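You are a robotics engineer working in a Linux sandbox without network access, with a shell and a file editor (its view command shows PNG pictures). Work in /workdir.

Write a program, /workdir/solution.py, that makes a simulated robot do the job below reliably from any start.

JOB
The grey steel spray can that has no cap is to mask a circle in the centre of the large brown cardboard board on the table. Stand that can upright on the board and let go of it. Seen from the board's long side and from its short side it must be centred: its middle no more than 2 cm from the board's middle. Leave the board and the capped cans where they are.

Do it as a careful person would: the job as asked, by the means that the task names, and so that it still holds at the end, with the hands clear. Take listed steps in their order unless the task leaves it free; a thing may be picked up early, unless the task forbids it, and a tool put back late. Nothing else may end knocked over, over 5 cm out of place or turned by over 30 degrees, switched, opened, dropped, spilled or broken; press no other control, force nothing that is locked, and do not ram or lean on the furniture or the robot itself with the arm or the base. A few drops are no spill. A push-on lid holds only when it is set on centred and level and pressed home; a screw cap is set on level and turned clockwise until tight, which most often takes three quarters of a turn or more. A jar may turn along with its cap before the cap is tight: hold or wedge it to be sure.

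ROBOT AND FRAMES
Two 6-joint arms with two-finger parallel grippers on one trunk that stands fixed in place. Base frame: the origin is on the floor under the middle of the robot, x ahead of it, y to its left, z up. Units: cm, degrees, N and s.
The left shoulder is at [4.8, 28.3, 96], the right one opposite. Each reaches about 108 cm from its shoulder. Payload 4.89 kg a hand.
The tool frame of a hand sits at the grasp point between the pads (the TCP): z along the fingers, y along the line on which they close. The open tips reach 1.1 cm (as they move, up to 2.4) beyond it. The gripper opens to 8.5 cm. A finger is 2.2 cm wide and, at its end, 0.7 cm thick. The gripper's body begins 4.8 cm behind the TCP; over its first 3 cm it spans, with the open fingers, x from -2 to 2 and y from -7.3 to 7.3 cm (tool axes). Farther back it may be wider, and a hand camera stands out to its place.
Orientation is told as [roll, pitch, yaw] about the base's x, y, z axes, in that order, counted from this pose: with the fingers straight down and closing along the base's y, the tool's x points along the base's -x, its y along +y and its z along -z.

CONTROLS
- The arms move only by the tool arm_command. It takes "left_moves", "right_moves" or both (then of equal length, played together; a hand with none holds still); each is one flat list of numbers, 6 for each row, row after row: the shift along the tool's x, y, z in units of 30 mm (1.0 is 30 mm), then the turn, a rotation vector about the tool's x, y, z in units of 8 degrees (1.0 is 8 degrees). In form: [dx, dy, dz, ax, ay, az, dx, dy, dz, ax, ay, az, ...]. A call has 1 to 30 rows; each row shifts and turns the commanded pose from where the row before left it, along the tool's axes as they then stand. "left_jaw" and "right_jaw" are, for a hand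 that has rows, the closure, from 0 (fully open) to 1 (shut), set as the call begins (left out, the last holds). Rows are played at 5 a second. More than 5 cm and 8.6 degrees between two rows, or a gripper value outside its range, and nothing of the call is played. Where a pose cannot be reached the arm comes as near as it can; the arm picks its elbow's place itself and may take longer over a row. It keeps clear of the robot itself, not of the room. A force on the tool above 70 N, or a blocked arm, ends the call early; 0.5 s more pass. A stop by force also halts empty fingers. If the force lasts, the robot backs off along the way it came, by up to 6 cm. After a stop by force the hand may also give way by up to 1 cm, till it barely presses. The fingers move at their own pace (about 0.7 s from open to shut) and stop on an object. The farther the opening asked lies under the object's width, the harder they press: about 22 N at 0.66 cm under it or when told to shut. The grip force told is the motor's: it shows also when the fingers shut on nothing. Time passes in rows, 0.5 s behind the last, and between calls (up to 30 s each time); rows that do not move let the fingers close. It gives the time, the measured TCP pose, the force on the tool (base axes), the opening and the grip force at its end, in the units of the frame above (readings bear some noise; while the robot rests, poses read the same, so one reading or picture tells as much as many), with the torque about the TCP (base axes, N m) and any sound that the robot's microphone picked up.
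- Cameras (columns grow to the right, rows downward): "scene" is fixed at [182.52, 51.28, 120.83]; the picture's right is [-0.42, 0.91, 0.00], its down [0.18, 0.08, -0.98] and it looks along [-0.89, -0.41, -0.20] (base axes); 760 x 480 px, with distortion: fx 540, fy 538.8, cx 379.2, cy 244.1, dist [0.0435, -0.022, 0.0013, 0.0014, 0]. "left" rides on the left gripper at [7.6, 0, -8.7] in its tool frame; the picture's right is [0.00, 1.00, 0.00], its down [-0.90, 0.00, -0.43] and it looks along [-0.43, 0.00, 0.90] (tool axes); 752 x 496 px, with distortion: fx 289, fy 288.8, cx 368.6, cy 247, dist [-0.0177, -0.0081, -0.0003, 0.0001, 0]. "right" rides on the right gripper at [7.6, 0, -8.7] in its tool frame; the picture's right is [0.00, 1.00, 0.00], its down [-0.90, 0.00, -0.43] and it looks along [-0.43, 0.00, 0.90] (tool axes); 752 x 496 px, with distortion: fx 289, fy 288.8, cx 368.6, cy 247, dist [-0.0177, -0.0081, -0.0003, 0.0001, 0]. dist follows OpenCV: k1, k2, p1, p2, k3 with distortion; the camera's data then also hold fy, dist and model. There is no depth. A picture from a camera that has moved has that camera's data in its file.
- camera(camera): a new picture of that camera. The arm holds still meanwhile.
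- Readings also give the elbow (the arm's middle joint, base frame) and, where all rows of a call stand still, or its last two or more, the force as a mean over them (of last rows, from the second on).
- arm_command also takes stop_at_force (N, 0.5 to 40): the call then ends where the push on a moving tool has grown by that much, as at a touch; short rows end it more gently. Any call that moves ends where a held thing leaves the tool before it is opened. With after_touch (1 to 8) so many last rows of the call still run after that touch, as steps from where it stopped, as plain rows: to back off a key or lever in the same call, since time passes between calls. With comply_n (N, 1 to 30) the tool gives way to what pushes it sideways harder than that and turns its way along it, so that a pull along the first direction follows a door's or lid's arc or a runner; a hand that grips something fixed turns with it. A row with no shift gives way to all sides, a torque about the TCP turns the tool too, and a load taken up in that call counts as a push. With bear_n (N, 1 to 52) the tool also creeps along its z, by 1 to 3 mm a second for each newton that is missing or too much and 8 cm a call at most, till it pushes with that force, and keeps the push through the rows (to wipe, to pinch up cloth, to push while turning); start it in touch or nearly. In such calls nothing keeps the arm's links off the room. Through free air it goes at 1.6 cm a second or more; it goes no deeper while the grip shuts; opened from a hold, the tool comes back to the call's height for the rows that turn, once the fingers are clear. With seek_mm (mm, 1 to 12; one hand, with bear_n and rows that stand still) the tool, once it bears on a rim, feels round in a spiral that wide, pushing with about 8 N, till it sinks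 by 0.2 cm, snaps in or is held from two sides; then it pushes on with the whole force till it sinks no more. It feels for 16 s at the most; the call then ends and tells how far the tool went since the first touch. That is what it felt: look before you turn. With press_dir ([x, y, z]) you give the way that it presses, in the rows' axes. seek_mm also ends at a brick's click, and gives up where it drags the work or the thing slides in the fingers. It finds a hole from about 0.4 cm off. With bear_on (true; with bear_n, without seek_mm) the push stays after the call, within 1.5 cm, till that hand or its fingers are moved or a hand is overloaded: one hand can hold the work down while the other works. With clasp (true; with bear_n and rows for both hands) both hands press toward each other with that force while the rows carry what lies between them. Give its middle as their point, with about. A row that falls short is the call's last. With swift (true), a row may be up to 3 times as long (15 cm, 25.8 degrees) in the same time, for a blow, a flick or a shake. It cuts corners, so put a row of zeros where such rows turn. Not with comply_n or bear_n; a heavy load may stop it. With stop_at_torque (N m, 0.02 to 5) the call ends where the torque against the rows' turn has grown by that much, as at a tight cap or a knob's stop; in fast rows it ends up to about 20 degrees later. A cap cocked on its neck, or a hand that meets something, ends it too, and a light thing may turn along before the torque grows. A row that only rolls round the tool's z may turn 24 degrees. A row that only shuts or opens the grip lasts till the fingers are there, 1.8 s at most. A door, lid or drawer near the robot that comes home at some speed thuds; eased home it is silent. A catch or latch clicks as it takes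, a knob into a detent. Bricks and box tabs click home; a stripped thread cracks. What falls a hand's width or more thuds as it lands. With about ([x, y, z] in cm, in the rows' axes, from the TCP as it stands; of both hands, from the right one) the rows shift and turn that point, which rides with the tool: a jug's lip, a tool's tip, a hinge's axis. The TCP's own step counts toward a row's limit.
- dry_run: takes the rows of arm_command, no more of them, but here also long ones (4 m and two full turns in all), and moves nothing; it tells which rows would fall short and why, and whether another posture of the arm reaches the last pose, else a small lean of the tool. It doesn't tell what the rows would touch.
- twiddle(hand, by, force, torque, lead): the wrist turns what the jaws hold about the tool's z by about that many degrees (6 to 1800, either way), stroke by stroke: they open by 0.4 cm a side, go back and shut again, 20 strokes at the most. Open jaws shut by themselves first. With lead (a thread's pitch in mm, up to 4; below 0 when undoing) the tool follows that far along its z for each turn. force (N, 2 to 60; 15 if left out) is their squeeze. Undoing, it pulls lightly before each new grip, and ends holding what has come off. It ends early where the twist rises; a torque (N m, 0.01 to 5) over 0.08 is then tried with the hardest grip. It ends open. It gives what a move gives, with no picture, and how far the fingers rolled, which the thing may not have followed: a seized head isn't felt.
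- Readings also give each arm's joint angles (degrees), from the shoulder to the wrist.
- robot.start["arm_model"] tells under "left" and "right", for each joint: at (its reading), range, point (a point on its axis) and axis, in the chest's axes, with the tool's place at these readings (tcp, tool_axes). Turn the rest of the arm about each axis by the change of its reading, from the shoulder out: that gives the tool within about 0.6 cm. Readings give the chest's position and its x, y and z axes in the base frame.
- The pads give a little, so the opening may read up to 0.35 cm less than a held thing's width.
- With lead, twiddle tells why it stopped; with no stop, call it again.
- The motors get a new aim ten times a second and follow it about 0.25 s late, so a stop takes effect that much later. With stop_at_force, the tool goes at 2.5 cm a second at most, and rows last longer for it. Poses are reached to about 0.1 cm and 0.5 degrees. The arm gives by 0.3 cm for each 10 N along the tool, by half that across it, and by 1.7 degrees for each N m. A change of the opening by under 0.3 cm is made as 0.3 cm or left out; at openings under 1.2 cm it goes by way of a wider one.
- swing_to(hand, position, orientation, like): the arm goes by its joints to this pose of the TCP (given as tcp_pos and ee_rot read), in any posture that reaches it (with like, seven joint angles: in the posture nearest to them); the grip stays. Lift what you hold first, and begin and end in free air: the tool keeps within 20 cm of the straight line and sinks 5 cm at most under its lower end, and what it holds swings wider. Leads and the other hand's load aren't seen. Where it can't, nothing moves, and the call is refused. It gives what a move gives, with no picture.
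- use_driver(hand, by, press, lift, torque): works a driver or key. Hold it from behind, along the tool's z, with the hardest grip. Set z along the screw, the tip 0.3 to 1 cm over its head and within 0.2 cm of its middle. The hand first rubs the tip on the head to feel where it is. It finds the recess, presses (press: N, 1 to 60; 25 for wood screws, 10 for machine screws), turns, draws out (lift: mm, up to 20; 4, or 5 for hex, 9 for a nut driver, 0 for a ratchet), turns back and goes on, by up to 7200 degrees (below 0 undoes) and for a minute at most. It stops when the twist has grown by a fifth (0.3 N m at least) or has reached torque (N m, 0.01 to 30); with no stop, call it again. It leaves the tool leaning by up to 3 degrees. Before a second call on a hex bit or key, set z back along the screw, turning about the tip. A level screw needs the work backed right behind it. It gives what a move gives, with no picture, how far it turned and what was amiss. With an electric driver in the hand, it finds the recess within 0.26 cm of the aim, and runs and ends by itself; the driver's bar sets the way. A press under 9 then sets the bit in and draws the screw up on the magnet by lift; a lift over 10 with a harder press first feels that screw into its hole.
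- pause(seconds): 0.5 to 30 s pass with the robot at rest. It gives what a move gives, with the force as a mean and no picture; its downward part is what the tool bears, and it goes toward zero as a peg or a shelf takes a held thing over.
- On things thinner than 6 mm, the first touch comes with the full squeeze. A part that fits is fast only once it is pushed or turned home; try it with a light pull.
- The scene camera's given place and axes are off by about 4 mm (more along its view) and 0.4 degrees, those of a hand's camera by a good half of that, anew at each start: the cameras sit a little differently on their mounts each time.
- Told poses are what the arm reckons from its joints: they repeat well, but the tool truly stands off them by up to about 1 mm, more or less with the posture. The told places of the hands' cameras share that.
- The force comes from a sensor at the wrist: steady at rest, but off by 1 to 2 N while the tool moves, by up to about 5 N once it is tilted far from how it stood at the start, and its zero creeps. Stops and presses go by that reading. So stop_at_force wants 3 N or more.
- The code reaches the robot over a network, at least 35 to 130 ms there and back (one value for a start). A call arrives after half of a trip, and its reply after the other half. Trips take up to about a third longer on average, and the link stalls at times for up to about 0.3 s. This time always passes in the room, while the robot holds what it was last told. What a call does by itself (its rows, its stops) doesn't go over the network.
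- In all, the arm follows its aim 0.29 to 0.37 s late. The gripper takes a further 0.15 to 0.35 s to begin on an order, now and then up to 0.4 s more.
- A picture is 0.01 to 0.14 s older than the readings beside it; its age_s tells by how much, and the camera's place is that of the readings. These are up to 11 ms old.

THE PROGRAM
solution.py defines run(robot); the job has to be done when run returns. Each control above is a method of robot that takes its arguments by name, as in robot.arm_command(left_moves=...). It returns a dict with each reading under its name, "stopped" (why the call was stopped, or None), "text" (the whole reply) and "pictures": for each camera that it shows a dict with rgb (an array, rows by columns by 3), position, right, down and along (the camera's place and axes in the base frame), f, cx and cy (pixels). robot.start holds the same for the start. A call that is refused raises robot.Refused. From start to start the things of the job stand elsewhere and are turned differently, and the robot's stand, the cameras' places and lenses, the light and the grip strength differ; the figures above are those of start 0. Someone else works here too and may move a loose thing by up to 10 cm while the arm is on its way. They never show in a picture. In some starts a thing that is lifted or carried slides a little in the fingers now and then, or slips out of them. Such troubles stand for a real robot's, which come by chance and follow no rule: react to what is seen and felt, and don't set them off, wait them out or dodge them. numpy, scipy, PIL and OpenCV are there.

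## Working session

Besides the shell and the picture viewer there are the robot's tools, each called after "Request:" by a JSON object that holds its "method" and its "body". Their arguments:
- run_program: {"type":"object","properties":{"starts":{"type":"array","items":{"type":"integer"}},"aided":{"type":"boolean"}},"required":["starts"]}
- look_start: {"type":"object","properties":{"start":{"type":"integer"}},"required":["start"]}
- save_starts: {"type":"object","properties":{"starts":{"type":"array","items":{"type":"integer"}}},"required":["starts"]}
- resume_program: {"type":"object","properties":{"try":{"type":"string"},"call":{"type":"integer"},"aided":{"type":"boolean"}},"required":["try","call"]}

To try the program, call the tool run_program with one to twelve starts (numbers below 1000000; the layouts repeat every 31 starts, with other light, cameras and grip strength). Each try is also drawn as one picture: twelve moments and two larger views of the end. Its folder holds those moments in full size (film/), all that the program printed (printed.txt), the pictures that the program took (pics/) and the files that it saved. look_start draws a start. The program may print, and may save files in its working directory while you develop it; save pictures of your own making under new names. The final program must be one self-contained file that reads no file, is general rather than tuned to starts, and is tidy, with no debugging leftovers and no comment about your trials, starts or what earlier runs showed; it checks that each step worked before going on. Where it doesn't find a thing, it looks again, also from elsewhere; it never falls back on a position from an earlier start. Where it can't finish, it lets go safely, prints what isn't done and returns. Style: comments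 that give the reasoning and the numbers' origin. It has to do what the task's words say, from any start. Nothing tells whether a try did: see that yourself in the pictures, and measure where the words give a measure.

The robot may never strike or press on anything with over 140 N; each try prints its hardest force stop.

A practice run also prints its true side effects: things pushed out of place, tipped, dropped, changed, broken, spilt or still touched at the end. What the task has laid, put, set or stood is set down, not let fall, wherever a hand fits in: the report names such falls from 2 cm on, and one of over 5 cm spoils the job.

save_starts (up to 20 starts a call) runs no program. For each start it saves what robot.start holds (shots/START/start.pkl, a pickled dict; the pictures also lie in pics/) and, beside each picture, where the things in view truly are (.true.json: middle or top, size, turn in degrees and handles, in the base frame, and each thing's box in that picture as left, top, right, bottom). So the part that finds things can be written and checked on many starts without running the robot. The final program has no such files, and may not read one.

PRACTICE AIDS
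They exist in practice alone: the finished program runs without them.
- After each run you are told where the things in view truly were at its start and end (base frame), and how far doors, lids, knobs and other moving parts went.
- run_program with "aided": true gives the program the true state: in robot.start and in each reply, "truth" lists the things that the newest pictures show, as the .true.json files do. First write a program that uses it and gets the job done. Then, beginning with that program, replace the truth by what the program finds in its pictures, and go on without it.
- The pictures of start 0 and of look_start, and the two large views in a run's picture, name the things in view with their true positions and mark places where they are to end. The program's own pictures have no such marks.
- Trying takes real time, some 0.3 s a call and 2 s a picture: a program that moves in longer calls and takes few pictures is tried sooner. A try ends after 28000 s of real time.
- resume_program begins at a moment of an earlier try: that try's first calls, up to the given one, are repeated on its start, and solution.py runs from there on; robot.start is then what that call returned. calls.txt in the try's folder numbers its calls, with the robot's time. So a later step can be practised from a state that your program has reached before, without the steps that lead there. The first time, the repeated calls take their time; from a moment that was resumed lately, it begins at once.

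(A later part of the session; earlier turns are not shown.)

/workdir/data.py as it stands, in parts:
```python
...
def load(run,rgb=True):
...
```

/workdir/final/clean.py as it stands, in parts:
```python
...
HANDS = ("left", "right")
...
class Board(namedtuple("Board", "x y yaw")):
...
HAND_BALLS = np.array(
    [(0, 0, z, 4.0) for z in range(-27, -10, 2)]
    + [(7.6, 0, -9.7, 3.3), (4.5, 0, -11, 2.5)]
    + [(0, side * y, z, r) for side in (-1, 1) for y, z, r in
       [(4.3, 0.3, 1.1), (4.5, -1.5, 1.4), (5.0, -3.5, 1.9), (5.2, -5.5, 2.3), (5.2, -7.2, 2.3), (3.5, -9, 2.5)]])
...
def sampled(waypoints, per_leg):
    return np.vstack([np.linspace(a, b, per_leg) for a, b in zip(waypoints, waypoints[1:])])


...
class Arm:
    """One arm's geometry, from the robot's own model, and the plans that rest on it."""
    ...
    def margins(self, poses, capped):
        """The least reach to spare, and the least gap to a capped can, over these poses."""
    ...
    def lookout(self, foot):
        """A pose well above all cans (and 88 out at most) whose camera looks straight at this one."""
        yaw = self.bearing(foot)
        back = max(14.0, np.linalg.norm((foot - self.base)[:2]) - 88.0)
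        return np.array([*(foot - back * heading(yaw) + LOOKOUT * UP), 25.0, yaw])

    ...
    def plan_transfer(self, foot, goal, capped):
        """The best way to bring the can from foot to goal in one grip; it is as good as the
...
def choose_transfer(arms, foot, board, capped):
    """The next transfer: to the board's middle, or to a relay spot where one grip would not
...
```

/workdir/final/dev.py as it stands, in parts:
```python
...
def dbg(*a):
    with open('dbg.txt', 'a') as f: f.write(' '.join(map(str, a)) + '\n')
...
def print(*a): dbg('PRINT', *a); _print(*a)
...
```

```bash
cd /workdir/final; cat b_vision.py; ls /workdir; ls /workdir/*/ | head -80
```

```text
# ---------------------------------------------------------------------------------------------
# Seeing. There is no depth, and light and colour cast vary, so things are found by shape: the
# outline that a thing would have at some place is compared with the edges in the pictures.
# ---------------------------------------------------------------------------------------------

class View:
    """One picture with its camera. mount is a hand camera's error of place, in its own axes."""

    def __init__(self, picture, mount=None):
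        self.camera = picture
        self.on_hand = mount is not None
        self.axes = np.array([picture["right"], picture["down"], picture["along"]], float)
        self.place = np.asarray(picture["position"], float) + (mount @ self.axes if self.on_hand else 0)
        # In logarithms a step is the same in bright and dim light; the 20 calms grain in the dark.
        colour = np.log(picture["rgb"].astype(np.float32) + 20)
        self.light = colour.mean(axis=2)
        self.warmth = colour[..., 0] - colour[..., 2]
        self.free = np.ones(self.light.shape, np.uint8)
        self.edge_maps = {}

    def project(self, points):
        """Column and row of each point (OpenCV's lens model), and whether it is in sight."""
        c = self.camera
        x, y, depth = np.moveaxis((points - self.place) @ self.axes.T, -1, 0)
        x, y = (np.clip(v / np.maximum(depth, 1e-3), -2, 2) for v in (x, y))
        k1, k2, p1, p2, k3 = c.get("dist", np.zeros(5))
        r2 = x * x + y * y
        radial = 1 + r2 * (k1 + r2 * (k2 + r2 * k3))
        u = c["cx"] + c["f"] * (x * radial + 2 * p1 * x * y + p2 * (r2 + 2 * x * x))
        v = c["cy"] + c.get("fy", c["f"]) * (y * radial + 2 * p2 * x * y + p1 * (r2 + 2 * y * y))
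        rows, columns = self.light.shape
        seen = (depth > 1) & (r2 < 3) & (u > 1) & (u < columns - 2) & (v > 1) & (v < rows - 2)
        if self.on_hand:
            # The gripper's body fills the bottom of the picture, and each finger a wedge above it.
            seen &= (y < 0.62) & ~((y > 0.11) & (abs(x) > 0.31) & (abs(x) < 0.37 + 1.6 * y))
        return u, v, seen & (self.pixels(self.free, u, v) > 0)

    def blank(self, points):
        """Take the part of the picture that a found thing covers out of the further search."""
        u, v, _ = self.project(points.reshape(-1, 3))
        hull = cv2.convexHull(np.column_stack([u, v]).astype(np.int32))
        cv2.fillConvexPoly(self.free, hull, 0)
        cv2.polylines(self.free, [hull], True, 0, 5)

    @staticmethod
    def pixels(image, u, v):
        rows, columns = image.shape
        return image[np.clip(v + 0.5, 0, rows - 1).astype(int), np.clip(u + 0.5, 0, columns - 1).astype(int)]

    def edges(self, blur):
        """Edges as complex numbers with twice the gradient's angle, so that it is all one which
        side is darker. Their size levels off at 1 for steps of well over 15 %."""
        if blur not in self.edge_maps:
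            smooth = cv2.GaussianBlur(np.dstack([self.light, self.warmth]), (0, 0), blur)
            gy, gx = np.gradient(smooth, axis=(0, 1))
            # A blurred step's slope is its height over 2.5 (the root of 2 pi) times the blur.
            step = (gx + 1j * gy) * np.float32(2.5 * np.hypot(blur, 1))
            self.edge_maps[blur] = (step ** 2).sum(-1) / ((abs(step) ** 2).sum(-1) + 0.15 ** 2)
        return self.edge_maps[blur]

    def support(self, outlines, slack):
        """For each outline (curves x points x 3): how well edges run along it within about slack
        cm, from 0 for clutter to 1 for a full match, and which share of it is in sight."""
        distance = np.linalg.norm(outlines[len(outlines) // 2].mean((0, 1)) - self.place)
        blur = float(np.clip(np.round(2 * slack * self.camera["f"] / distance) / 2, 1, 8))
        u, v, seen = self.project(outlines)
        tangent = np.diff(u + 1j * v) + 1e-9
        seen = seen[..., 1:] & seen[..., :-1]
        edge = self.pixels(self.edges(blur), (u[..., 1:] + u[..., :-1]) / 2, (v[..., 1:] + v[..., :-1]) / 2)
        match = -(edge * np.conj(tangent) / tangent).real
        return (match * seen).mean((1, 2)), seen.mean((1, 2))


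def pooled(supports):
    """One score from several views' supports; a thing under 60 % in sight loses in proportion."""
    match, seen = np.mean(supports, axis=0)
    return match / np.maximum(seen, 0.6)


def climb(score, start, steps):
    """The best values near start and their score, from three ever finer grids."""
    best = np.array(start, float)
    offsets = grid(*[np.arange(-3, 4) * step for step in steps]).reshape(-1, len(steps))
    for scale in (1.0, 0.4, 0.15):
        trials = best + scale * offsets
        values = score(trials, scale * steps[0])
        best = trials[np.argmax(values)]
    return best, values.max()


def mount_error(picture, tcp, axes, opening):
    """How far a hand's camera sits off its told place, judged by where it sees the open fingers."""
    view = View(picture)
    # The last 3 cm of a finger: 2.2 wide, 0.7 thick, and with a tip just under 1 beyond the TCP.
    inner, outer, tip = opening / 2, opening / 2 + 0.7, 0.95
    corners = np.array([(1.1, outer, -2), (1.1, outer, tip), (1.1, inner, tip), (-1.1, inner, tip), (-1.1, inner, -2)])
    finger = np.linspace(corners[:-1], corners[1:], 12, axis=1)
    outline = tcp + np.concatenate([finger, finger * [1, -1, 1]]) @ axes.T

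    def score(errors, slack):
        return view.support(outline - (errors @ view.axes)[:, None, None], slack / 2)[0]

    error, match = climb(score, np.zeros(3), (0.2, 0.2, 0.2))
    return error if match > 0.5 else np.zeros(3)


# The table's plane, in 1 cm cells, as far as either arm reaches.
WORK_AREA = grid(np.arange(40.0, 141), np.arange(-80.0, 81), [TABLE_Z])[:, :, 0]


class Board(namedtuple("Board", "x y yaw")):
    @property
    def middle(self):
        return np.array([self.x, self.y, TABLE_Z + BOARD_THICK])

    def offset(self, places):
        """Distances from the middle, along the long and the short side."""
        return abs((places - self.middle) @ heading(self.yaw + np.array([0, 90])).T)

    def outside(self, places):
        """Distance from the edge, below zero on the board."""
        beyond = self.offset(places) - BOARD_HALF
        return np.linalg.norm(np.maximum(beyond, 0), axis=-1) + np.minimum(beyond.max(-1), 0)

    def ground(self, places):
        """The points of the board or the table that lie under these places."""
        z = TABLE_Z + BOARD_THICK * (self.outside(places) < 0)
        return places * [1, 1, 0] + z[..., None] * UP

    def stances(self, place):
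        """The ways (foot, lean in radians) in which a can may stand about here: flat, or astride
        the edge. Then it leans outward by the board's thickness over one to two of its radii."""
        stances = [(self.ground(place), np.zeros(3))]
        if -1 < self.outside(place) < CAN_RADIUS + 1.5:
            outward = unit(self.outside(place + 0.1 * np.eye(3)) - self.outside(place))
            lean = BOARD_THICK / (1.4 * CAN_RADIUS)
            stances.append((np.array([*place[:2], TABLE_Z + lean * CAN_RADIUS]), lean * outward))
        return stances


def board_outlines(boards):
    corners = np.array([[1, 1], [-1, 1], [-1, -1], [1, -1]]) * BOARD_HALF
    rim = np.linspace(corners, np.roll(corners, 1, axis=0), 25, axis=1)
    x, y, yaw = (v[:, None, None] for v in boards.T)
    middle = np.stack([x, y, 0 * x + TABLE_Z + BOARD_THICK / 2], -1)
    return middle + rim[..., :1] * heading(yaw) + rim[..., 1:] * heading(yaw + 90)


def find_board(views):
    """The board, or None: the brownest rectangle of its size, then fitted to its four edges."""
    brown, count = 0, 0
    for view in views:
        u, v, seen = view.project(WORK_AREA)
        warmth = view.pixels(view.warmth, u, v)
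        # The bare table gives the median; a red-to-blue ratio a third above it is fully brown.
        brown = brown + seen * np.clip((warmth - np.median(warmth[seen])) / 0.3, 0, 1)
        count = count + seen
    brown = (brown / np.maximum(count, 1)).astype(np.float32)
    cells = grid(np.arange(-36.0, 37), np.arange(-36.0, 37), [0.0])[:, :, 0]
    guesses = []
    for yaw in range(0, 180, 3):
        outside = Board(0, 0, yaw).outside(cells)
        brown_with_bare_border = (outside < 0) - 1.0 * ((outside > 0) & (outside < 4))
        fit = cv2.filter2D(brown, -1, brown_with_bare_border, borderType=cv2.BORDER_CONSTANT)
        cell = np.unravel_index(np.argmax(fit), fit.shape)
        guesses.append((fit[cell], *WORK_AREA[cell][:2], yaw))

    def score(boards, slack):
        outlines = board_outlines(boards)
        return pooled([view.support(outlines, slack) for view in views])

    best, match = climb(score, max(guesses)[1:], (0.7, 0.7, 1.4))
    return Board(*best) if match > 0.55 else None   # two of the four edges alone would give 0.5


# A can's measured profile: the radius and height of its wall, then (radius, height) of the two
# ends of its dome or cap, and of the rings at its shoulder and its top.
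Shape = namedtuple("Shape", "radius wall cone rings")
OPEN_CAN = Shape(3.4, 11.6, ((3.3, 12.05), (1.65, 13.4)), ((3.25, 12.15), (1.4, 13.75)))
CAPPED_CAN = Shape(3.28, 15.2, ((3.17, 15.5), (3.05, 19.3)), ((3.28, 15.2), (3.0, 19.5)))
Can = namedtuple("Can", "score shape foot lean fits")


def can_outlines(shape, feet, eye, lean=np.zeros(3)):
    """The ten curves that a can shows from eye, for each of these feet. A lean turns it about
    the point where it is gripped, so that the foot still tells where the fingers have to go."""
    towards = (eye - feet) * [1, 1, 0]
    away = np.linalg.norm(towards, axis=1)[:, None] + 1e-6
    rise = (eye[2] - feet[:, 2])[:, None]
    towards = towards / away
    sideways = np.cross(UP, towards)
    along, sweep = np.linspace(0, 1, 9), np.linspace(-1, 1, 9)

    def curve(radius, height, angle):
        radius, height, angle = (v[..., None] for v in np.broadcast_arrays(radius, height, angle))
        out = radius * (np.cos(angle) * towards[:, None] + np.sin(angle) * sideways[:, None])
        return feet[:, None] + out + (height - out @ lean[:, None]) * UP + (height - GRIP_HEIGHT) * lean

    (r0, h0), (r1, h1) = shape.cone
    shoulder, top = shape.rings
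    # The limbs lie at the angles round the can at which the line of sight grazes it.
    limb = np.arccos(np.minimum(shape.radius / away, 1))
    cone_limb = np.arccos(np.clip((r0 - (r0 - r1) / (h1 - h0) * (rise - h0)) / away, -0.7, 1))
    curves = [curve(shape.radius, 0.2, 0.9 * limb * sweep), curve(*shoulder, 0.9 * limb * sweep)]
    curves += [curve(*top, np.full_like(limb, half) + 1.5 * sweep) for half in (0, np.pi)]
    for side in (-1, 1):
        curves += [curve(shape.radius, 0.5 + along * (shape.wall - 1), side * limb),
                   curve(r0 + along * (r1 - r0), h0 + along * (h1 - h0), side * cone_limb),
                   curve(*shoulder, side * (limb + 0.8 * along))]
    return np.stack(curves, 1)


def fit_can(views, shape, near, lean):
    """Fit a can near this foot, in each view by itself, as each camera has an error of its own."""
    fits, supports = [], []
    for view in views:
        def support(places, slack):
            feet = np.column_stack([places, np.full(len(places), near[2])])
            return view.support(can_outlines(shape, feet, view.place, lean), slack)

        best, _ = climb(lambda places, slack: support(places, slack)[0], near[:2], (0.25, 0.25))
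        fits.append([*best, near[2]])
        supports.append(np.ravel(support(best[None], 0)))
    # A fit's error grows with the camera's distance and falls with the strength of the match.
    distances = np.linalg.norm([view.place - near for view in views], axis=1)
    weights = (np.maximum(np.array(supports)[:, 0], 0.01) / distances) ** 2
    return Can(pooled(supports), shape, np.average(fits, axis=0, weights=weights), lean, np.array(fits))


def find_cans(views, board, area):
    """The clearest standing can without a cap in this area (or None), and the capped cans. Each
    can found is blanked out, so that its edges cannot count for another can, of either shape."""
    feet = board.ground(area).reshape(-1, 3)
    guesses = []
    for shape in (OPEN_CAN, CAPPED_CAN):
        scores = pooled([view.support(can_outlines(shape, feet, view.place), 0.5) for view in views])
        for _ in range(8):
            near = feet[np.argmax(scores)]
            scores[np.linalg.norm(feet - near, axis=1) < 3] = -1
            guesses += [(shape, *stance) for stance in board.stances(near)]
    cans = []
    while guesses:
        can = max((fit_can(views, *guess) for guess in guesses), key=lambda can: can.score)
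        if can.score < 0.4:   # print and stains may line up with three of the ten curves by chance
            break
        cans.append(can)
        for view, foot in zip(views, can.fits):
            view.blank(can_outlines(can.shape, foot[None], view.place, can.lean))
        guesses = [guess for guess in guesses if np.linalg.norm(guess[1] - can.foot) > 6]
    for view in views:
        view.free[:] = 1
    return next((can for can in cans if can.shape is OPEN_CAN), None), [can for can in cans if can.shape is CAPPED_CAN]


def stands_ready(view, can, yaw):
    """Whether a close view shows the can where fingers that come along yaw would get round it:
    they leave 0.8 on each side and a little more ahead. No place within the 10 cm by which it
    may have been moved is to fit better by as much as one of the outline's ten curves."""
    cells = np.arange(-10, 10.1, 0.3)
    shifts = grid(cells, cells, [0]).reshape(-1, 3)
    scores = view.support(can_outlines(can.shape, can.foot + shifts, view.place, can.lean), 0.1)[0]
    within = np.all(abs(shifts @ heading(yaw + np.array([0, 90])).T) < [1.3, 0.6], axis=1)
    return scores[within].max() > max(0.3, scores.max() - 0.1)


def wall_pattern(view, feet, leans):
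    """The level edges (print, seams, rims) on the side of a held can that faces the camera, for
    each of these feet and leans (radians, about the grip), and which of them are in sight."""
    towards = unit((view.place - feet[len(feet) // 2]) * [1, 1, 0])
    height, angle = np.moveaxis(grid(np.arange(-0.3, 12.4, 0.15), np.linspace(-0.8, 0.8, 13)), -1, 0)
    front, side, leans = CAN_RADIUS * np.cos(angle), CAN_RADIUS * np.sin(angle), leans[:, None, None]
    offsets = np.broadcast_arrays(front + leans * (height - GRIP_HEIGHT), side, height - leans * front)
    u, v, seen = view.project(feet[:, None, None] + np.stack(offsets, -1) @ [towards, np.cross(UP, towards), UP])
    # A blur of 4 px is 0.15 cm on the can; steps of over 10 % count alike, so glare does not rule.
    steps = np.gradient(cv2.GaussianBlur(view.light, (0, 0), 4), axis=0) * 2.5 * 4
    return view.pixels(np.tanh(steps / 0.1), u, v) * seen, seen


def slide_in_hand(before, foot_before, now, foot_now):
    """How far the can hangs under foot_now, where a firm grip would have it; None if its wall
    no longer looks as before. It may also have shifted or swung a little between the pads."""
    reference, known = wall_pattern(before, foot_before[None], np.zeros(1))
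    slides, shifts, leans = grid(np.arange(-0.4, 4.5, 0.1), np.linspace(-0.6, 0.6, 7),
                                 np.linspace(-0.06, 0.06, 5)).reshape(-1, 3).T
    feet = foot_now - slides[:, None] * UP + shifts[:, None] * unit((foot_now - now.place) * [1, 1, 0])
    patterns, seen = wall_pattern(now, feet, leans)
    both, own, other = ((v * seen * known).sum((1, 2)) for v in (patterns * reference, patterns ** 2, reference ** 2))
    correlation = both / np.sqrt(own * other + 1e-9)
    return slides[np.argmax(correlation)] if correlation.max() > 0.4 else None


__pycache__
data.py
final
kin0.py
mont.py
pics
prof.py
rep.py
rep2.py
runs
shots
solution.py
src
start0
summ.py
tmp
/workdir/__pycache__/:
solution.cpython-313.pyc

/workdir/final/:
a_head.py
b_vision.py
build.sh
c_plan.py
clean.py
d_job.py
dev.py
inject.py

/workdir/pics/:

/workdir/runs/:
003_start0
004_start0
004_start2
004_start23
005_start0
005_start2
005_start23
006_start1
006_start2
006_start23
006_start3
006_start4
006_start6
007_start10
007_start11
007_start12
007_start13
007_start14
007_start15
007_start16
007_start17
007_start5
007_start7
007_start8
007_start9
008_start0
008_start13
008_start17
008_start2
008_start23
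008_start30
009_start18
009_start19
009_start20
009_start21
009_start22
009_start24
009_start25
009_start26
009_start27
009_start28
009_start29
009_start31
010_start34
010_start36
010_start37
010_start40
010_start41
010_start44
010_start45
010_start47
011_start40
011_start49
011_start51
011_start55
011_start58
011_start61
012_start51
012_start58
012_start63
012_start65
012_start70
012_start79
013_start1001
```

```bash
cd /workdir; ls runs | tail -30; grep -n -E "cmd|PRINT|choose|stands_ready" runs/014_start62/dbg.txt | cut -c1-260 | head -70; ls runs/014_start62 runs/014_start62/film
```

```text
012_start51
012_start58
012_start63
012_start65
012_start70
012_start79
013_start1001
013_start1002
013_start1003
013_start1004
013_start1005
013_start1006
013_start1007
013_start1008
013_start1009
013_start1010
013_start1011
013_start1012
014_start124
014_start155
014_start186
014_start217
014_start62
014_start64
014_start75
014_start78
014_start85
014_start89
014_start93
014_start95
3:  cmd t=3.1  ('l', [69.99, 4.0, 136.0], [-0.2, -28.1, -35.0], 'F', [-0.8, -0.2, -0.6], 8.51, 0.0) ('r', [70.03, -51.96, 135.91], [0.1, -25.9, 18.0], 'F', [0.3, 0.4, 0.2], 8.51, 0.1)  
6:  cmd t=6.1  ('l', [59.93, 27.98, 140.06], [0.4, -19.8, -8.1], 'F', [-0.7, -1.0, 0.0], 8.51, 0.1) ('r', [61.98, -11.99, 138.01], [-0.1, -25.2, -5.1], 'F', [-0.4, -0.1, 0.5], 8.51, 0.0)  
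12:choose_transfer ('1.5', 'right', array([83.53, 34.58, 86.4 ]), array([108.94, -37.58,  95.  ,  60.  ,  -5.02])) 5.0s
13:  cmd t=18.6  ('l', [57.97, 56.0, 133.93], [0.1, -22.2, -34.8], 'F', [-1.3, 0.1, 0.0], 8.51, 0.1) ('r', [93.98, -36.14, 115.94], [0.0, -24.8, -5.0], 'F', [-0.2, -0.2, 0.1], 8.51, 0.0)  
16:  cmd t=21.4  ('r', [103.41, -37.14, 104.99], [0.4, -64.9, -5.4], 'F', [-2.1, -0.1, 1.4], 8.51, 0.1)  
18:stands_ready True 0.1s
19:  cmd t=23.7 {'stop_at_force': 8} ('r', [104.81, -37.22, 102.95], [-0.6, -64.8, -4.6], 'F', [-1.6, 2.1, 3.8], 8.51, 0.5) stopped in row 3 (right hand): the force on the tool changed by as much as was asked; the commanded pose now lies on the row's line, as 
20:  cmd t=24.8  ('r', [103.9, -37.17, 104.83], [0.0, -65.0, -4.2], 'F', [-1.5, 0.7, 0.6], 8.51, 0.0)  
21:  cmd t=26.9  ('r', [90.85, -36.02, 116.0], [0.4, -25.1, -5.2], 'F', [0.1, 0.3, -0.3], 8.51, 0.2)  
22:PRINT Looking again: the fingers did not get round the can.
23:  cmd t=30.5  ('l', [69.99, 4.02, 135.96], [0.0, -27.6, -35.0], 'F', [0.3, -0.1, 0.2], 8.51, 0.0) ('r', [70.0, -51.98, 136.06], [-0.2, -26.0, 17.8], 'F', [-0.7, 0.0, 0.1], 8.51, 0.1)  
26:  cmd t=33.5  ('l', [59.95, 28.03, 139.89], [0.1, -20.2, -8.0], 'F', [-0.8, -0.8, -0.1], 8.51, 0.0) ('r', [61.78, -11.98, 138.06], [0.0, -25.0, -4.8], 'F', [-0.6, -0.8, -0.4], 8.51, 0.1)  
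32:choose_transfer ('1.5', 'right', array([83.53, 34.58, 86.4 ]), array([108.87, -37.72,  95.  ,  60.  ,  -5.09])) 4.8s
33:  cmd t=45.6  ('l', [58.01, 55.95, 133.92], [-0.1, -22.2, -35.1], 'F', [-0.1, 0.2, 0.7], 8.51, 0.0) ('r', [94.03, -36.35, 115.91], [0.2, -24.7, -4.9], 'F', [-0.9, -0.4, 0.0], 8.51, 0.0)  
36:  cmd t=48.5  ('r', [103.4, -37.06, 105.07], [-0.3, -65.1, -4.6], 'F', [-2.5, 0.0, 0.5], 8.51, 0.1)  
38:stands_ready True 0.1s
39:  cmd t=50.9 {'stop_at_force': 8} ('r', [104.97, -37.1, 102.55], [-0.7, -64.8, -4.3], 'F', [-0.9, 0.6, 0.3], 8.51, 0.0) stopped in row 3 (right hand): the force on the tool changed by as much as was asked; the commanded pose now lies on the row's line, as f
40:  cmd t=52.0  ('r', [103.92, -37.03, 105.06], [0.5, -65.3, -4.9], 'F', [-1.9, -0.4, 1.0], 8.51, 0.0)  
41:  cmd t=54.1  ('r', [91.01, -35.95, 116.01], [0.1, -24.9, -4.9], 'F', [-0.7, -0.2, -0.1], 8.51, 0.1)  
42:PRINT Looking again: the fingers did not get round the can.
43:  cmd t=57.6  ('l', [70.04, 4.0, 136.0], [-0.1, -27.8, -34.7], 'F', [-0.6, 1.0, 1.0], 8.51, 0.1) ('r', [69.95, -51.91, 136.08], [0.1, -25.8, 17.8], 'F', [-1.1, -0.3, 0.6], 8.51, 0.0)  
46:  cmd t=60.6  ('l', [60.06, 28.07, 139.94], [-0.1, -20.2, -8.2], 'F', [-1.6, -0.2, 1.0], 8.51, 0.1) ('r', [61.87, -11.98, 137.86], [-0.2, -25.2, -4.8], 'F', [-0.4, 0.2, -0.1], 8.51, 0.0)  
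52:choose_transfer ('1.4', 'right', array([83.53, 34.48, 86.4 ]), array([108.91, -37.65,  95.  ,  60.  ,  -5.05])) 5.3s
53:  cmd t=73.6  ('l', [58.01, 55.91, 134.04], [0.1, -21.9, -34.8], 'F', [-1.2, 0.1, 0.9], 8.51, 0.0) ('r', [94.06, -36.4, 115.92], [-0.1, -25.0, -4.9], 'F', [0.2, 0.3, -0.5], 8.51, 0.1)  
56:  cmd t=76.5  ('r', [103.39, -36.94, 105.05], [0.3, -64.8, -5.2], 'F', [-1.3, -0.1, 0.5], 8.51, 0.1)  
58:stands_ready True 0.1s
59:  cmd t=79.0 {'stop_at_force': 8} ('r', [104.97, -37.07, 102.7], [-0.7, -64.4, -4.4], 'F', [-1.6, 0.6, 1.3], 8.51, 0.1) stopped in row 3 (right hand): the force on the tool changed by as much as was asked; the commanded pose now lies on the row's line, as f
60:  cmd t=80.1  ('r', [103.91, -36.98, 104.91], [1.2, -65.1, -5.7], 'F', [-1.7, 0.1, 0.0], 8.51, 0.0)  
61:  cmd t=82.2  ('r', [91.02, -35.92, 116.03], [0.0, -24.9, -4.7], 'F', [0.1, -0.5, -0.1], 8.51, 0.0)  
62:PRINT Looking again: the fingers did not get round the can.
63:  cmd t=85.7  ('l', [69.91, 4.0, 136.07], [0.1, -28.0, -35.0], 'F', [-0.4, 0.0, 1.2], 8.51, 0.0) ('r', [70.04, -51.99, 136.06], [-0.2, -25.9, 17.8], 'F', [-0.3, 0.2, 0.3], 8.51, 0.1)  
66:  cmd t=88.8  ('l', [60.06, 28.01, 139.92], [0.0, -20.0, -7.8], 'F', [-1.3, -0.3, -0.3], 8.51, 0.0) ('r', [61.78, -12.0, 138.01], [0.1, -25.2, -4.8], 'F', [-0.4, 0.1, -0.3], 8.51, 0.1)  
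72:choose_transfer ('1.5', 'right', array([83.53, 34.48, 86.4 ]), array([108.89, -37.59,  95.  ,  60.  ,  -5.02])) 5.5s
73:  cmd t=101.9  ('l', [58.11, 56.02, 133.94], [-0.2, -22.1, -35.0], 'F', [-0.8, 0.4, 0.1], 8.51, 0.1) ('r', [93.93, -36.23, 115.92], [0.2, -24.7, -5.2], 'F', [-0.8, -0.3, -0.6], 8.51, 0.1)  
76:  cmd t=104.8  ('r', [103.44, -37.02, 105.0], [-0.3, -65.0, -4.5], 'F', [-1.9, 0.8, 1.5], 8.51, 0.1)  
78:stands_ready True 0.1s
79:  cmd t=110.3 {'stop_at_force': 8} ('r', [109.47, -37.47, 94.97], [-0.3, -65.1, -4.5], 'F', [-1.8, 0.6, 1.1], 8.51, 0.0)  
80:  cmd t=112.6 {'right_jaw': 0.4} ('r', [109.46, -37.45, 94.99], [-0.2, -65.1, -4.6], 'F', [-1.8, 1.0, 1.7], 6.85, 40.5)  
82:  cmd t=114.0  ('r', [109.44, -37.56, 98.43], [-0.2, -65.0, -5.1], 'F', [-2.4, 0.4, -2.4], 6.85, 40.9)  
85:  cmd t=116.0  ('r', [107.63, -32.81, 98.51], [-0.2, -65.0, -1.6], 'F', [-1.7, 0.1, -1.5], 6.85, 40.5)  
88:  cmd t=118.0  ('r', [105.87, -28.08, 98.55], [-0.2, -65.0, 0.9], 'F', [-1.2, 0.3, -2.0], 6.85, 40.3)  
91:  cmd t=119.8  ('r', [104.08, -23.54, 98.5], [-0.2, -64.9, 4.0], 'F', [-1.9, 0.2, -2.0], 6.85, 40.6)  
94:  cmd t=121.8  ('r', [102.31, -18.73, 98.52], [0.5, -65.2, 7.0], 'F', [-1.8, 0.2, -1.0], 6.85, 40.8)  
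97:  cmd t=123.7  ('r', [100.68, -14.13, 98.53], [0.4, -65.0, 9.7], 'F', [-1.7, 0.7, -1.2], 6.85, 40.7)  
100:  cmd t=125.5  ('r', [98.81, -9.41, 98.41], [0.4, -64.9, 13.3], 'F', [-2.0, 0.3, -1.7], 6.85, 40.6)  
103:  cmd t=127.4  ('r', [97.09, -4.73, 98.48], [-0.4, -65.0, 17.0], 'F', [-2.4, 0.0, -0.6], 6.85, 41.6)  
106:  cmd t=129.3  ('r', [95.31, -0.08, 98.55], [0.1, -65.3, 20.1], 'F', [-2.0, 0.5, -0.7], 6.85, 41.2)  
109:  cmd t=130.8  ('r', [94.66, 1.92, 98.52], [-0.5, -64.6, 21.6], 'F', [-1.8, 0.7, -0.6], 6.85, 41.2)  
112:  cmd t=132.3  ('r', [93.93, 3.74, 98.52], [0.4, -65.3, 22.2], 'F', [-2.2, 0.5, -1.4], 6.85, 41.1)  
115:  cmd t=133.8  ('r', [93.16, 5.67, 98.51], [0.0, -64.7, 24.0], 'F', [-1.6, 0.7, -1.1], 6.85, 40.8)  
118:  cmd t=135.7  ('r', [91.5, 10.3, 98.43], [-0.5, -65.0, 27.8], 'F', [-1.9, 0.4, -0.7], 6.85, 41.0)  
121:  cmd t=137.7  ('r', [89.72, 15.08, 98.5], [0.0, -65.4, 30.3], 'F', [-2.3, 0.6, -0.8], 6.85, 41.1)  
124:  cmd t=139.4  ('r', [88.03, 19.66, 98.57], [0.4, -64.9, 33.2], 'F', [-2.2, 0.8, -0.9], 6.85, 40.9)  
127:  cmd t=141.4  ('r', [86.22, 24.45, 98.36], [0.6, -65.0, 36.2], 'F', [-2.1, 0.5, 0.2], 6.85, 41.5)  
130:  cmd t=143.4  ('r', [84.53, 29.08, 98.6], [-0.5, -64.7, 39.8], 'F', [-2.1, 0.5, 0.5], 6.85, 41.3)  
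133:  cmd t=145.4  ('r', [82.79, 33.71, 98.44], [-0.3, -65.2, 42.9], 'F', [-1.9, 0.0, 0.1], 6.85, 40.8)  
136:  cmd t=146.8  ('r', [82.85, 33.83, 98.56], [-0.3, -65.2, 42.8], 'F', [-3.0, 0.7, 0.4], 6.85, 40.4)  
139:  cmd t=153.0 {'stop_at_force': 4} ('r', [82.83, 33.82, 95.38], [-0.2, -65.2, 42.7], 'F', [-1.7, 1.1, 3.5], 6.85, 40.9) stopped in row 26 (right hand): the force on the tool changed by as much as was asked; the commanded pose now lies on the row's line, as
140:  cmd t=155.3 {'right_jaw': 0} ('r', [82.82, 33.83, 95.37], [-0.2, -65.2, 42.7], 'F', [-1.9, 0.9, 3.1], 8.51, 0.0)  
141:  cmd t=157.2  ('r', [79.99, 31.24, 105.0], [0.9, -64.9, 42.2], 'F', [-2.0, 1.2, 3.1], 8.51, 0.0)  
142:  cmd t=159.3  ('r', [66.95, 21.66, 116.05], [-0.3, -25.3, 37.5], 'F', [0.0, 0.2, 1.0], 8.51, 0.0)  
143:  cmd t=164.0  ('l', [70.01, 4.03, 135.98], [0.0, -27.8, -34.8], 'F', [-0.5, 0.3, 0.4], 8.51, 0.0) ('r', [70.01, -51.94, 136.13], [0.2, -25.7, 18.0], 'F', [-0.3, 0.0, -0.5], 8.51, 0.1)  
146:  cmd t=167.1  ('l', [60.06, 28.01, 139.95], [-0.2, -19.9, -8.2], 'F', [-0.8, -0.7, 0.1], 8.51, 0.1) ('r', [62.11, -11.96, 137.83], [-0.2, -25.3, -5.1], 'F', [0.0, -0.2, 0.1], 8.51, 0.1)  
152:PRINT Done: the can stands 0.1 cm along and 0.0 cm across from the board's middle.
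runs/014_start62:
calls.txt
dbg.txt
film
film.png
log.json
pics
printed.txt
solution.py

runs/014_start62/film:
00_0s.png
01_7s.png
02_30s.png
03_46s.png
04_58s.png
05_74s.png
06_89s.png
07_110s.png
08_126s.png
09_139s.png
10_164s.png
11_168s.png
```

```bash
cd /workdir; ls runs/014_start62/pics | head -30; cat runs/014_start62/calls.txt | head -30 | cut -c1-200; python3 -c "
from PIL import Image
print(Image.open('runs/014_start62/film/07_110s.png').size)"
```

```text
000_left.json
000_left.png
000_right.json
000_right.png
000_scene.json
000_scene.png
002_left.json
002_left.png
003_right.json
003_right.png
006_left.json
006_left.png
007_right.json
007_right.png
008_scene.json
008_scene.png
011_right.json
011_right.png
013_right.json
013_right.png
020_left.json
020_left.png
021_right.json
021_right.png
023_left.json
023_left.png
024_right.json
024_right.png
025_scene.json
025_scene.png
1 3.1 s arm_command
2 3.1 s camera
3 3.2 s camera
4 6.1 s arm_command
5 6.2 s camera
6 6.2 s camera
7 6.8 s camera
8 18.6 s arm_command
9 18.7 s camera
10 21.4 s arm_command
11 21.5 s camera
12 23.7 s arm_command
13 24.8 s arm_command
14 26.9 s arm_command
15 30.5 s arm_command
16 30.5 s camera
17 30.6 s camera
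18 33.5 s arm_command
19 33.5 s camera
20 33.6 s camera
21 34.0 s camera
22 45.6 s arm_command
23 45.7 s camera
24 48.5 s arm_command
25 48.5 s camera
26 50.9 s arm_command
27 52.0 s arm_command
28 54.1 s arm_command
29 57.6 s arm_command
30 57.6 s camera
(640, 400)
```

View /workdir/runs/014_start62/film/07_110s.png

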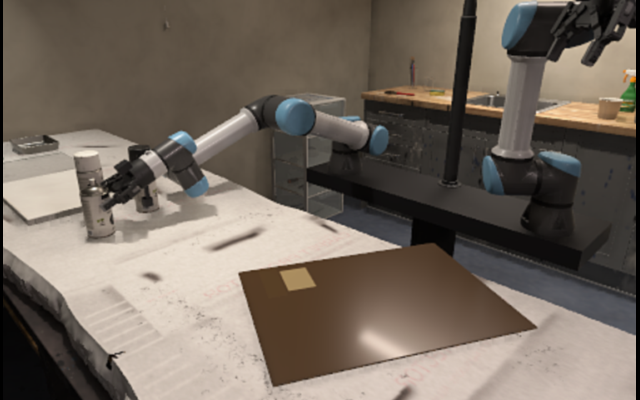

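```bash
cd /workdir; cat > tmp/p5.py <<'E'
import sys,pickle,json,time,glob
sys.path.insert(0,'/workdir/final'); sys.path.insert(0,'/workdir')
import clean
from clean import *
np.set_printoptions(precision=2,suppress=True,linewidth=200)
s=pickle.load(open('shots/0/start.pkl','rb')); A=Arm(s,'right'); arms=[Arm(s,h) for h in HANDS]
caps=list(np.array([[93.5,-45,86],[107,-48.5,86]]))
old=clean.HAND_BALLS.copy()
new=np.array([(0, 0, z, 4.0) for z in range(-27, -10, 2)]
    + [(7.6, 0, -9.7, 3.3), (4.5, 0, -11, 2.5)]
    + [(0, side * y, z, r) for side in (-1, 1) for y, z, r in
       [(4.3, 0.3, 1.1), (4.5, -1.5, 1.4), (5.0, -3.5, 1.9), (5.2, -5.5, 2.3), (5.2, -7.2, 2.3), (5.2, -8.8, 2.3),(3.0,-10.5,2.3)]])
for nm,B in (('old',old),('new',new)):
    clean.HAND_BALLS=B
    for P in ([104.9,-37.1,102.6,65,-4.5],[104.81,-37.22,102.95,65,-4.6],[109.47,-37.47,94.97,65,-4.5]):
        print(nm,P,A.margins(np.array([P]),caps))
    print(nm,'path',A.margins(sampled(np.array([[103.44,-37.02,105,65,-4.5],[109.47,-37.47,94.97,65,-4.5]]),40),caps))
    for foot,cp,b in [([110.4,-37.4,86],[[93.5,-45,86],[107,-48.5,86]],(83.6,34.9,152)),([110.0,-37.6,86],[[93.5,-45,86],[107,-48.5,86]],(83.6,34.9,152)),([110.86,-37.75,86],[[93.17,-44.72,86],[107,-48.5,86]],(83.9,35.1,152))]:
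        cp=list(np.array(cp)); t=choose_transfer(arms,np.array(foot),Board(*b),cp)
        print(nm,t and (t.value,t.goal,t.pick,t.arm.margins(sampled([t.pick.hover,t.pick.grip],30),caps),t.arm.margins(sampled([t.arm.lookout(np.array(foot)),t.pick.hover],30),caps),t.arm.margins(t.way,caps)))
E
python3 tmp/p5.py; grep -h -m3 -E "find_cans|TRUE" runs/014_start62/dbg.txt | cut -c1-250;  grep -h -E "find_cans" runs/014_start62/dbg.txt | cut -c1-250
```

```text
old [104.9, -37.1, 102.6, 65, -4.5] (np.float64(9.3626833248223), np.float64(-0.06816175038053851))
old [104.81, -37.22, 102.95, 65, -4.6] (np.float64(9.418643393631882), np.float64(-0.15788356727195207))
old [109.47, -37.47, 94.97, 65, -4.5] (np.float64(5.19165364764288), np.float64(0.6452187538812639))
old path (np.float64(5.19165364764288), np.float64(-0.23686728899779252))
old (np.float64(2.110801930697632), array([83.6, 34.9, 86.4]), Reach(value=np.float64(2.110801930697632), short=1.0, hover=array([107.41, -37.15, 105.  ,  65.  ,  -4.84]), grip=array([109.4 , -37.32,  95.  ,  65.  ,  -4.84])), (np.float64(5.2252293595812915), np.float64(0.8804009653488158)), (np.float64(4.070951598864113), np.float64(2.274107749982949)), (np.float64(0.573452650973735), np.float64(0.8804009653488158)))
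old (np.float64(2.348617411836458), array([83.6, 34.9, 86.4]), Reach(value=np.float64(2.348617411836458), short=1.0, hover=array([107.01, -37.34, 105.  ,  65.  ,  -4.97]), grip=array([109.  , -37.51,  95.  ,  65.  ,  -4.97])), (np.float64(5.636916568712763), np.float64(0.9993087059182288)), (np.float64(4.073935672796225), np.float64(2.204829999483172)), (np.float64(0.573452650973735), np.float64(1.2727439991141916)))
old (np.float64(-0.6584558808191314), array([ 80., -16.,  86.]), Reach(value=np.float64(0.8415441191808686), short=1.0, hover=array([103.89, -37.14, 105.  ,  65.  ,  -5.01]), grip=array([109.86, -37.66,  95.  ,  65.  ,  -5.01])), (np.float64(4.776777397566391), np.float64(0.018118616023300227)), (np.float64(4.067727530630236), np.float64(0.6162260304188512)), (np.float64(4.688949718713488), np.float64(0.40764569663213734)))
new [104.9, -37.1, 102.6, 65, -4.5] (np.float64(9.3626833248223), np.float64(-0.8319163056960213))
new [104.81, -37.22, 102.95, 65, -4.6] (np.float64(9.418643393631882), np.float64(-0.7121691791227405))
new [109.47, -37.47, 94.97, 65, -4.5] (np.float64(5.19165364764288), np.float64(0.6452187538812639))
new path (np.float64(5.19165364764288), np.float64(-0.894344246802075))
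new (np.float64(2.110801930697632), array([83.6, 34.9, 86.4]), Reach(value=np.float64(2.110801930697632), short=1.0, hover=array([107.41, -37.15, 105.  ,  65.  ,  -4.84]), grip=array([109.4 , -37.32,  95.  ,  65.  ,  -4.84])), (np.float64(5.2252293595812915), np.float64(0.8804009653488158)), (np.float64(4.070951598864113), np.float64(2.2097556730966996)), (np.float64(0.573452650973735), np.float64(0.8804009653488158)))
new (np.float64(2.160837988088882), array([83.6, 34.9, 86.4]), Reach(value=np.float64(2.160837988088882), short=1.0, hover=array([107.01, -37.34, 105.  ,  65.  ,  -4.97]), grip=array([109.  , -37.51,  95.  ,  65.  ,  -4.97])), (np.float64(5.636916568712763), np.float64(0.9018245540121765)), (np.float64(4.073935672796225), np.float64(1.9131188663228578)), (np.float64(0.573452650973735), np.float64(1.2727439991141916)))
new (np.float64(-0.9293558945244342), array([ 80., -16.,  86.]), Reach(value=np.float64(0.5706441054755658), short=1.0, hover=array([103.89, -37.14, 105.  ,  60.  ,  -5.01]), grip=array([109.86, -37.66,  95.  ,  60.  ,  -5.01])), (np.float64(4.53620712553716), np.float64(-0.17760557081675632)), (np.float64(4.067727530630236), np.float64(1.199989937357281)), (np.float64(4.345616411312548), np.float64(0.206097795220348)))
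  pic left survey TRUE [110.4, -37.4, 92.9] 0 [83.6, 34.9, 86.2] [[93.5, -45.0]]
  pic right survey TRUE [110.4, -37.4, 92.9] 0 [83.6, 34.9, 86.2] [[93.5, -45.0]]
  pic left survey TRUE [110.4, -37.4, 92.9] 0 [83.6, 34.9, 86.2] [[93.5, -45.0]]
find_cans O0.66[109.93 -37.67  86.  ] C0.62[ 92.68 -44.88  86.  ] C0.53[106.43 -48.73  86.  ] 3.7s
find_cans O0.72[110.38 -37.71  86.  ] C0.59[ 93.43 -45.17  86.  ] C0.48[106.09 -48.21  86.  ] 0.4s
find_cans O0.66[109.87 -37.81  86.  ] C0.62[ 92.67 -44.94  86.  ] C0.53[106.23 -48.83  86.  ] 3.7s
find_cans O0.75[110.36 -37.59  86.  ] C0.57[ 93.42 -45.14  86.  ] C0.57[106.37 -48.41  86.  ] 0.4s
find_cans O0.66[109.91 -37.73  86.  ] C0.62[ 92.66 -44.88  86.  ] C0.54[106.37 -48.77  86.  ] 3.9s
find_cans O0.73[110.42 -37.53  86.  ] C0.57[ 93.42 -45.13  86.  ] C0.48[106.07 -48.18  86.  ] 0.5s
find_cans O0.66[109.89 -37.68  86.  ] C0.62[ 92.64 -44.93  86.  ] C0.55[106.44 -48.71  86.  ] 4.0s
find_cans O0.75[110.4  -37.58  86.  ] C0.59[ 93.44 -45.17  86.  ] C0.47[106.05 -48.24  86.  ] 0.4s
find_cans O0.65[83.6  34.29 86.4 ] C0.62[ 92.72 -45.05  86.  ] C0.54[106.48 -48.71  86.  ] 4.4s
```

```bash
cd /workdir; cat > tmp/c1.py <<'E'
import re,glob,ast,numpy as np
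np.set_printoptions(precision=2,suppress=True,linewidth=200)
S=[];K=[]
for r in sorted(glob.glob('runs/01[0124]*')):
    caps=None; last=None
    for l in open(r+'/dbg.txt'):
        if l.startswith('  pic'):
            last=l.split()[2]
            m=re.search(r'(\[\[.*\]\])\s*$',l)
            if m: caps=np.array(ast.literal_eval(m.group(1)))
        if l.startswith('find_cans') and caps is not None:
            for k,sc,p in re.findall(r'([OC])([\d.]+)\[([^\]]*)\]',l):
                if k!='C': continue
                p=np.array(p.split(),float)[:2]; d=p-caps; i=np.argmin(np.linalg.norm(d,axis=1))
                if np.linalg.norm(d[i])<4: (S if last=='survey' else K).append((float(sc),*d[i],np.linalg.norm(d[i]),r))
for nm,A in (('survey',S),('lookout',K)):
    a=np.array([x[:4] for x in A]); print(nm,len(a),'mean',a.mean(0),'p90',np.percentile(a[:,3],90),'max',a[:,3].max())
    for lo,hi in((.4,.5),(.5,.6),(.6,1)):
        b=a[(a[:,0]>=lo)&(a[:,0]<hi)]
        if len(b): print('  ',lo,len(b),b[:,3].mean(),b[:,3].max())
E
python3 tmp/c1.py; ls shots/0/pics; python3 -c "
import json;print([ (t['name'],t['centre']) for t in json.load(open('shots/0/pics/000_scene.true.json'))])" 2>&1 | cut -c1-900
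```

```text
survey 259 mean [ 0.6  -0.39  0.1   0.43] p90 0.6991777783238874 max 0.8962700485902724
   0.4 15 0.5976197649091722 0.8732124598286469
   0.5 113 0.4426547083718934 0.8962700485902724
   0.6 131 0.4058269291339001 0.8628441342444179
lookout 48 mean [ 0.56 -0.45  0.12  0.56] p90 1.2727764120700589 max 1.860241919751299
   0.4 6 1.244402380997341 1.860241919751299
   0.5 30 0.5352520142349355 1.620030863903529
   0.6 12 0.2699179788992204 0.8509406559801893
000_left.json
000_left.png
000_left.true.json
000_right.json
000_right.png
000_right.true.json
000_scene.json
000_scene.png
000_scene.true.json
Traceback (most recent call last):
  File "<string>", line 2, in <module>
    import json;print([ (t['name'],t['centre']) for t in json.load(open('shots/0/pics/000_scene.true.json'))])
                         ~^^^^^^^^
TypeError: string indices must be integers, not 'str'
```

```bash
cd /workdir; cat > tmp/p6.py <<'E'
import sys,pickle,json,time,glob,re
sys.path.insert(0,'/workdir/final'); sys.path.insert(0,'/workdir')
import clean
from clean import *
np.set_printoptions(precision=2,suppress=True,linewidth=200)
s=pickle.load(open('shots/0/start.pkl','rb')); A=Arm(s,'right'); arms=[Arm(s,h) for h in HANDS]
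caps=list(np.array([[93.5,-45,86],[107,-48.5,86]]))
old=clean.HAND_BALLS.copy()
new=np.array([(0, 0, z, 4.0) for z in range(-27, -10, 2)]
    + [(7.6, 0, -9.7, 3.3), (4.5, 0, -11, 2.5)]
    + [(0, side * y, z, r) for side in (-1, 1) for y, z, r in
       [(4.3, 0.3, 1.1), (4.5, -1.5, 1.4), (5.0, -3.5, 1.9), (5.2, -5.5, 2.3), (5.2, -7.2, 2.3), (5.2, -8.8, 2.3),(3.0,-10.5,2.3)]])
cases=[]
for r in sorted(glob.glob('runs/01[04]*')+glob.glob('runs/009_start31')):
    if int(r.split('start')[1])%31: continue
    F=[l for l in open(r+'/dbg.txt') if l.startswith('find_cans')][:2]
    P=[[(k,np.array(p.split(),float)) for k,sc,p in re.findall(r'([OC])([\d.]+)\[([^\]]*)\]',l)] for l in F]
    cases.append((r,P[1][0][1],[p for k,p in P[0] if k=='C']))
for r,foot,cp in cases:
  print(r,foot,cp)
  for nm,B in (('old',old),('new',new)):
    clean.HAND_BALLS=B
    t=A.plan_transfer(foot,np.array([83.6,34.9,86.4]),cp)
    clean.HAND_BALLS=old
    if not t: print('   ',nm,None); continue
    W=sampled([t.pick.hover,t.pick.grip],30)
    g=A.margins(W,caps)[1]
    R=clean.LINK_RADIUS; clean.LINK_RADIUS=0; gh=A.margins(W,caps)[1]; clean.LINK_RADIUS=R
    print('   ',nm,'%.2f'%t.value,t.pick.short,t.pick.hover,t.pick.grip,'true gap %.2f hand %.2f'%(g,gh))
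E
python3 tmp/p6.py
```

```text
runs/009_start31 [110.44 -37.52  86.  ] [array([ 93.2, -45. ,  86. ]), array([106.61, -48.58,  86.  ])]
    old 1.43 1.0 [107.45 -37.26 105.    65.    -4.91] [109.44 -37.43  95.    65.    -4.91] true gap 0.82 hand 1.26
    new 1.43 1.0 [107.45 -37.26 105.    65.    -4.91] [109.44 -37.43  95.    65.    -4.91] true gap 0.82 hand 1.26
runs/014_start124 [110.58 -37.47  86.  ] [array([ 92.99, -44.8 ,  86.  ]), array([106.41, -48.37,  86.  ])]
    old 1.08 1.0 [103.61 -36.88 105.    65.    -4.87] [109.58 -37.39  95.    65.    -4.87] true gap -0.04 hand -0.04
    new 0.68 1.0 [107.59 -37.22 105.    65.    -4.87] [109.58 -37.39  95.    65.    -4.87] true gap 0.70 hand 1.28
runs/014_start155 [110.51 -37.46  86.  ] [array([ 93.04, -44.9 ,  86.  ]), array([106.65, -48.5 ,  86.  ])]
    old 1.13 1.0 [103.54 -36.87 105.    65.    -4.87] [109.51 -37.38  95.    65.    -4.87] true gap -0.09 hand -0.09
    new 0.95 1.0 [107.52 -37.21 105.    65.    -4.87] [109.51 -37.38  95.    65.    -4.87] true gap 0.77 hand 1.30
runs/014_start186 [110.48 -37.58  86.  ] [array([ 92.71, -44.78,  86.  ]), array([106.22, -48.5 ,  86.  ])]
    old 0.71 1.0 [103.51 -36.98 105.    65.    -4.94] [109.48 -37.49  95.    65.    -4.94] true gap -0.17 hand -0.17
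    new 0.31 1.0 [107.49 -37.32 105.    65.    -4.94] [109.48 -37.49  95.    65.    -4.94] true gap 0.76 hand 1.19
runs/014_start217 [110.51 -37.43  86.  ] [array([ 92.77, -44.48,  86.  ]), array([106.61, -48.38,  86.  ])]
    old 0.72 1.0 [103.54 -36.84 105.    65.    -4.85] [109.51 -37.35  95.    65.    -4.85] true gap -0.07 hand -0.07
    new 0.32 1.0 [107.52 -37.18 105.    65.    -4.85] [109.51 -37.35  95.    65.    -4.85] true gap 0.77 hand 1.33
runs/014_start62 [110.38 -37.71  86.  ] [array([ 92.68, -44.88,  86.  ]), array([106.43, -48.73,  86.  ])]
    old 0.87 1.0 [103.41 -37.1  105.    65.    -5.01] [109.38 -37.62  95.    65.    -5.01] true gap -0.31 hand -0.31
    new 0.47 1.0 [107.39 -37.45 105.    65.    -5.01] [109.38 -37.62  95.    65.    -5.01] true gap 0.72 hand 1.09
runs/014_start93 [110.42 -37.58  86.  ] [array([ 93.45, -44.96,  86.  ]), array([106.81, -48.48,  86.  ])]
    old 1.81 1.0 [107.43 -37.32 105.    65.    -4.94] [109.42 -37.49  95.    65.    -4.94] true gap 0.79 hand 1.21
    new 1.81 1.0 [107.43 -37.32 105.    65.    -4.94] [109.42 -37.49  95.    65.    -4.94] true gap 0.79 hand 1.21
```

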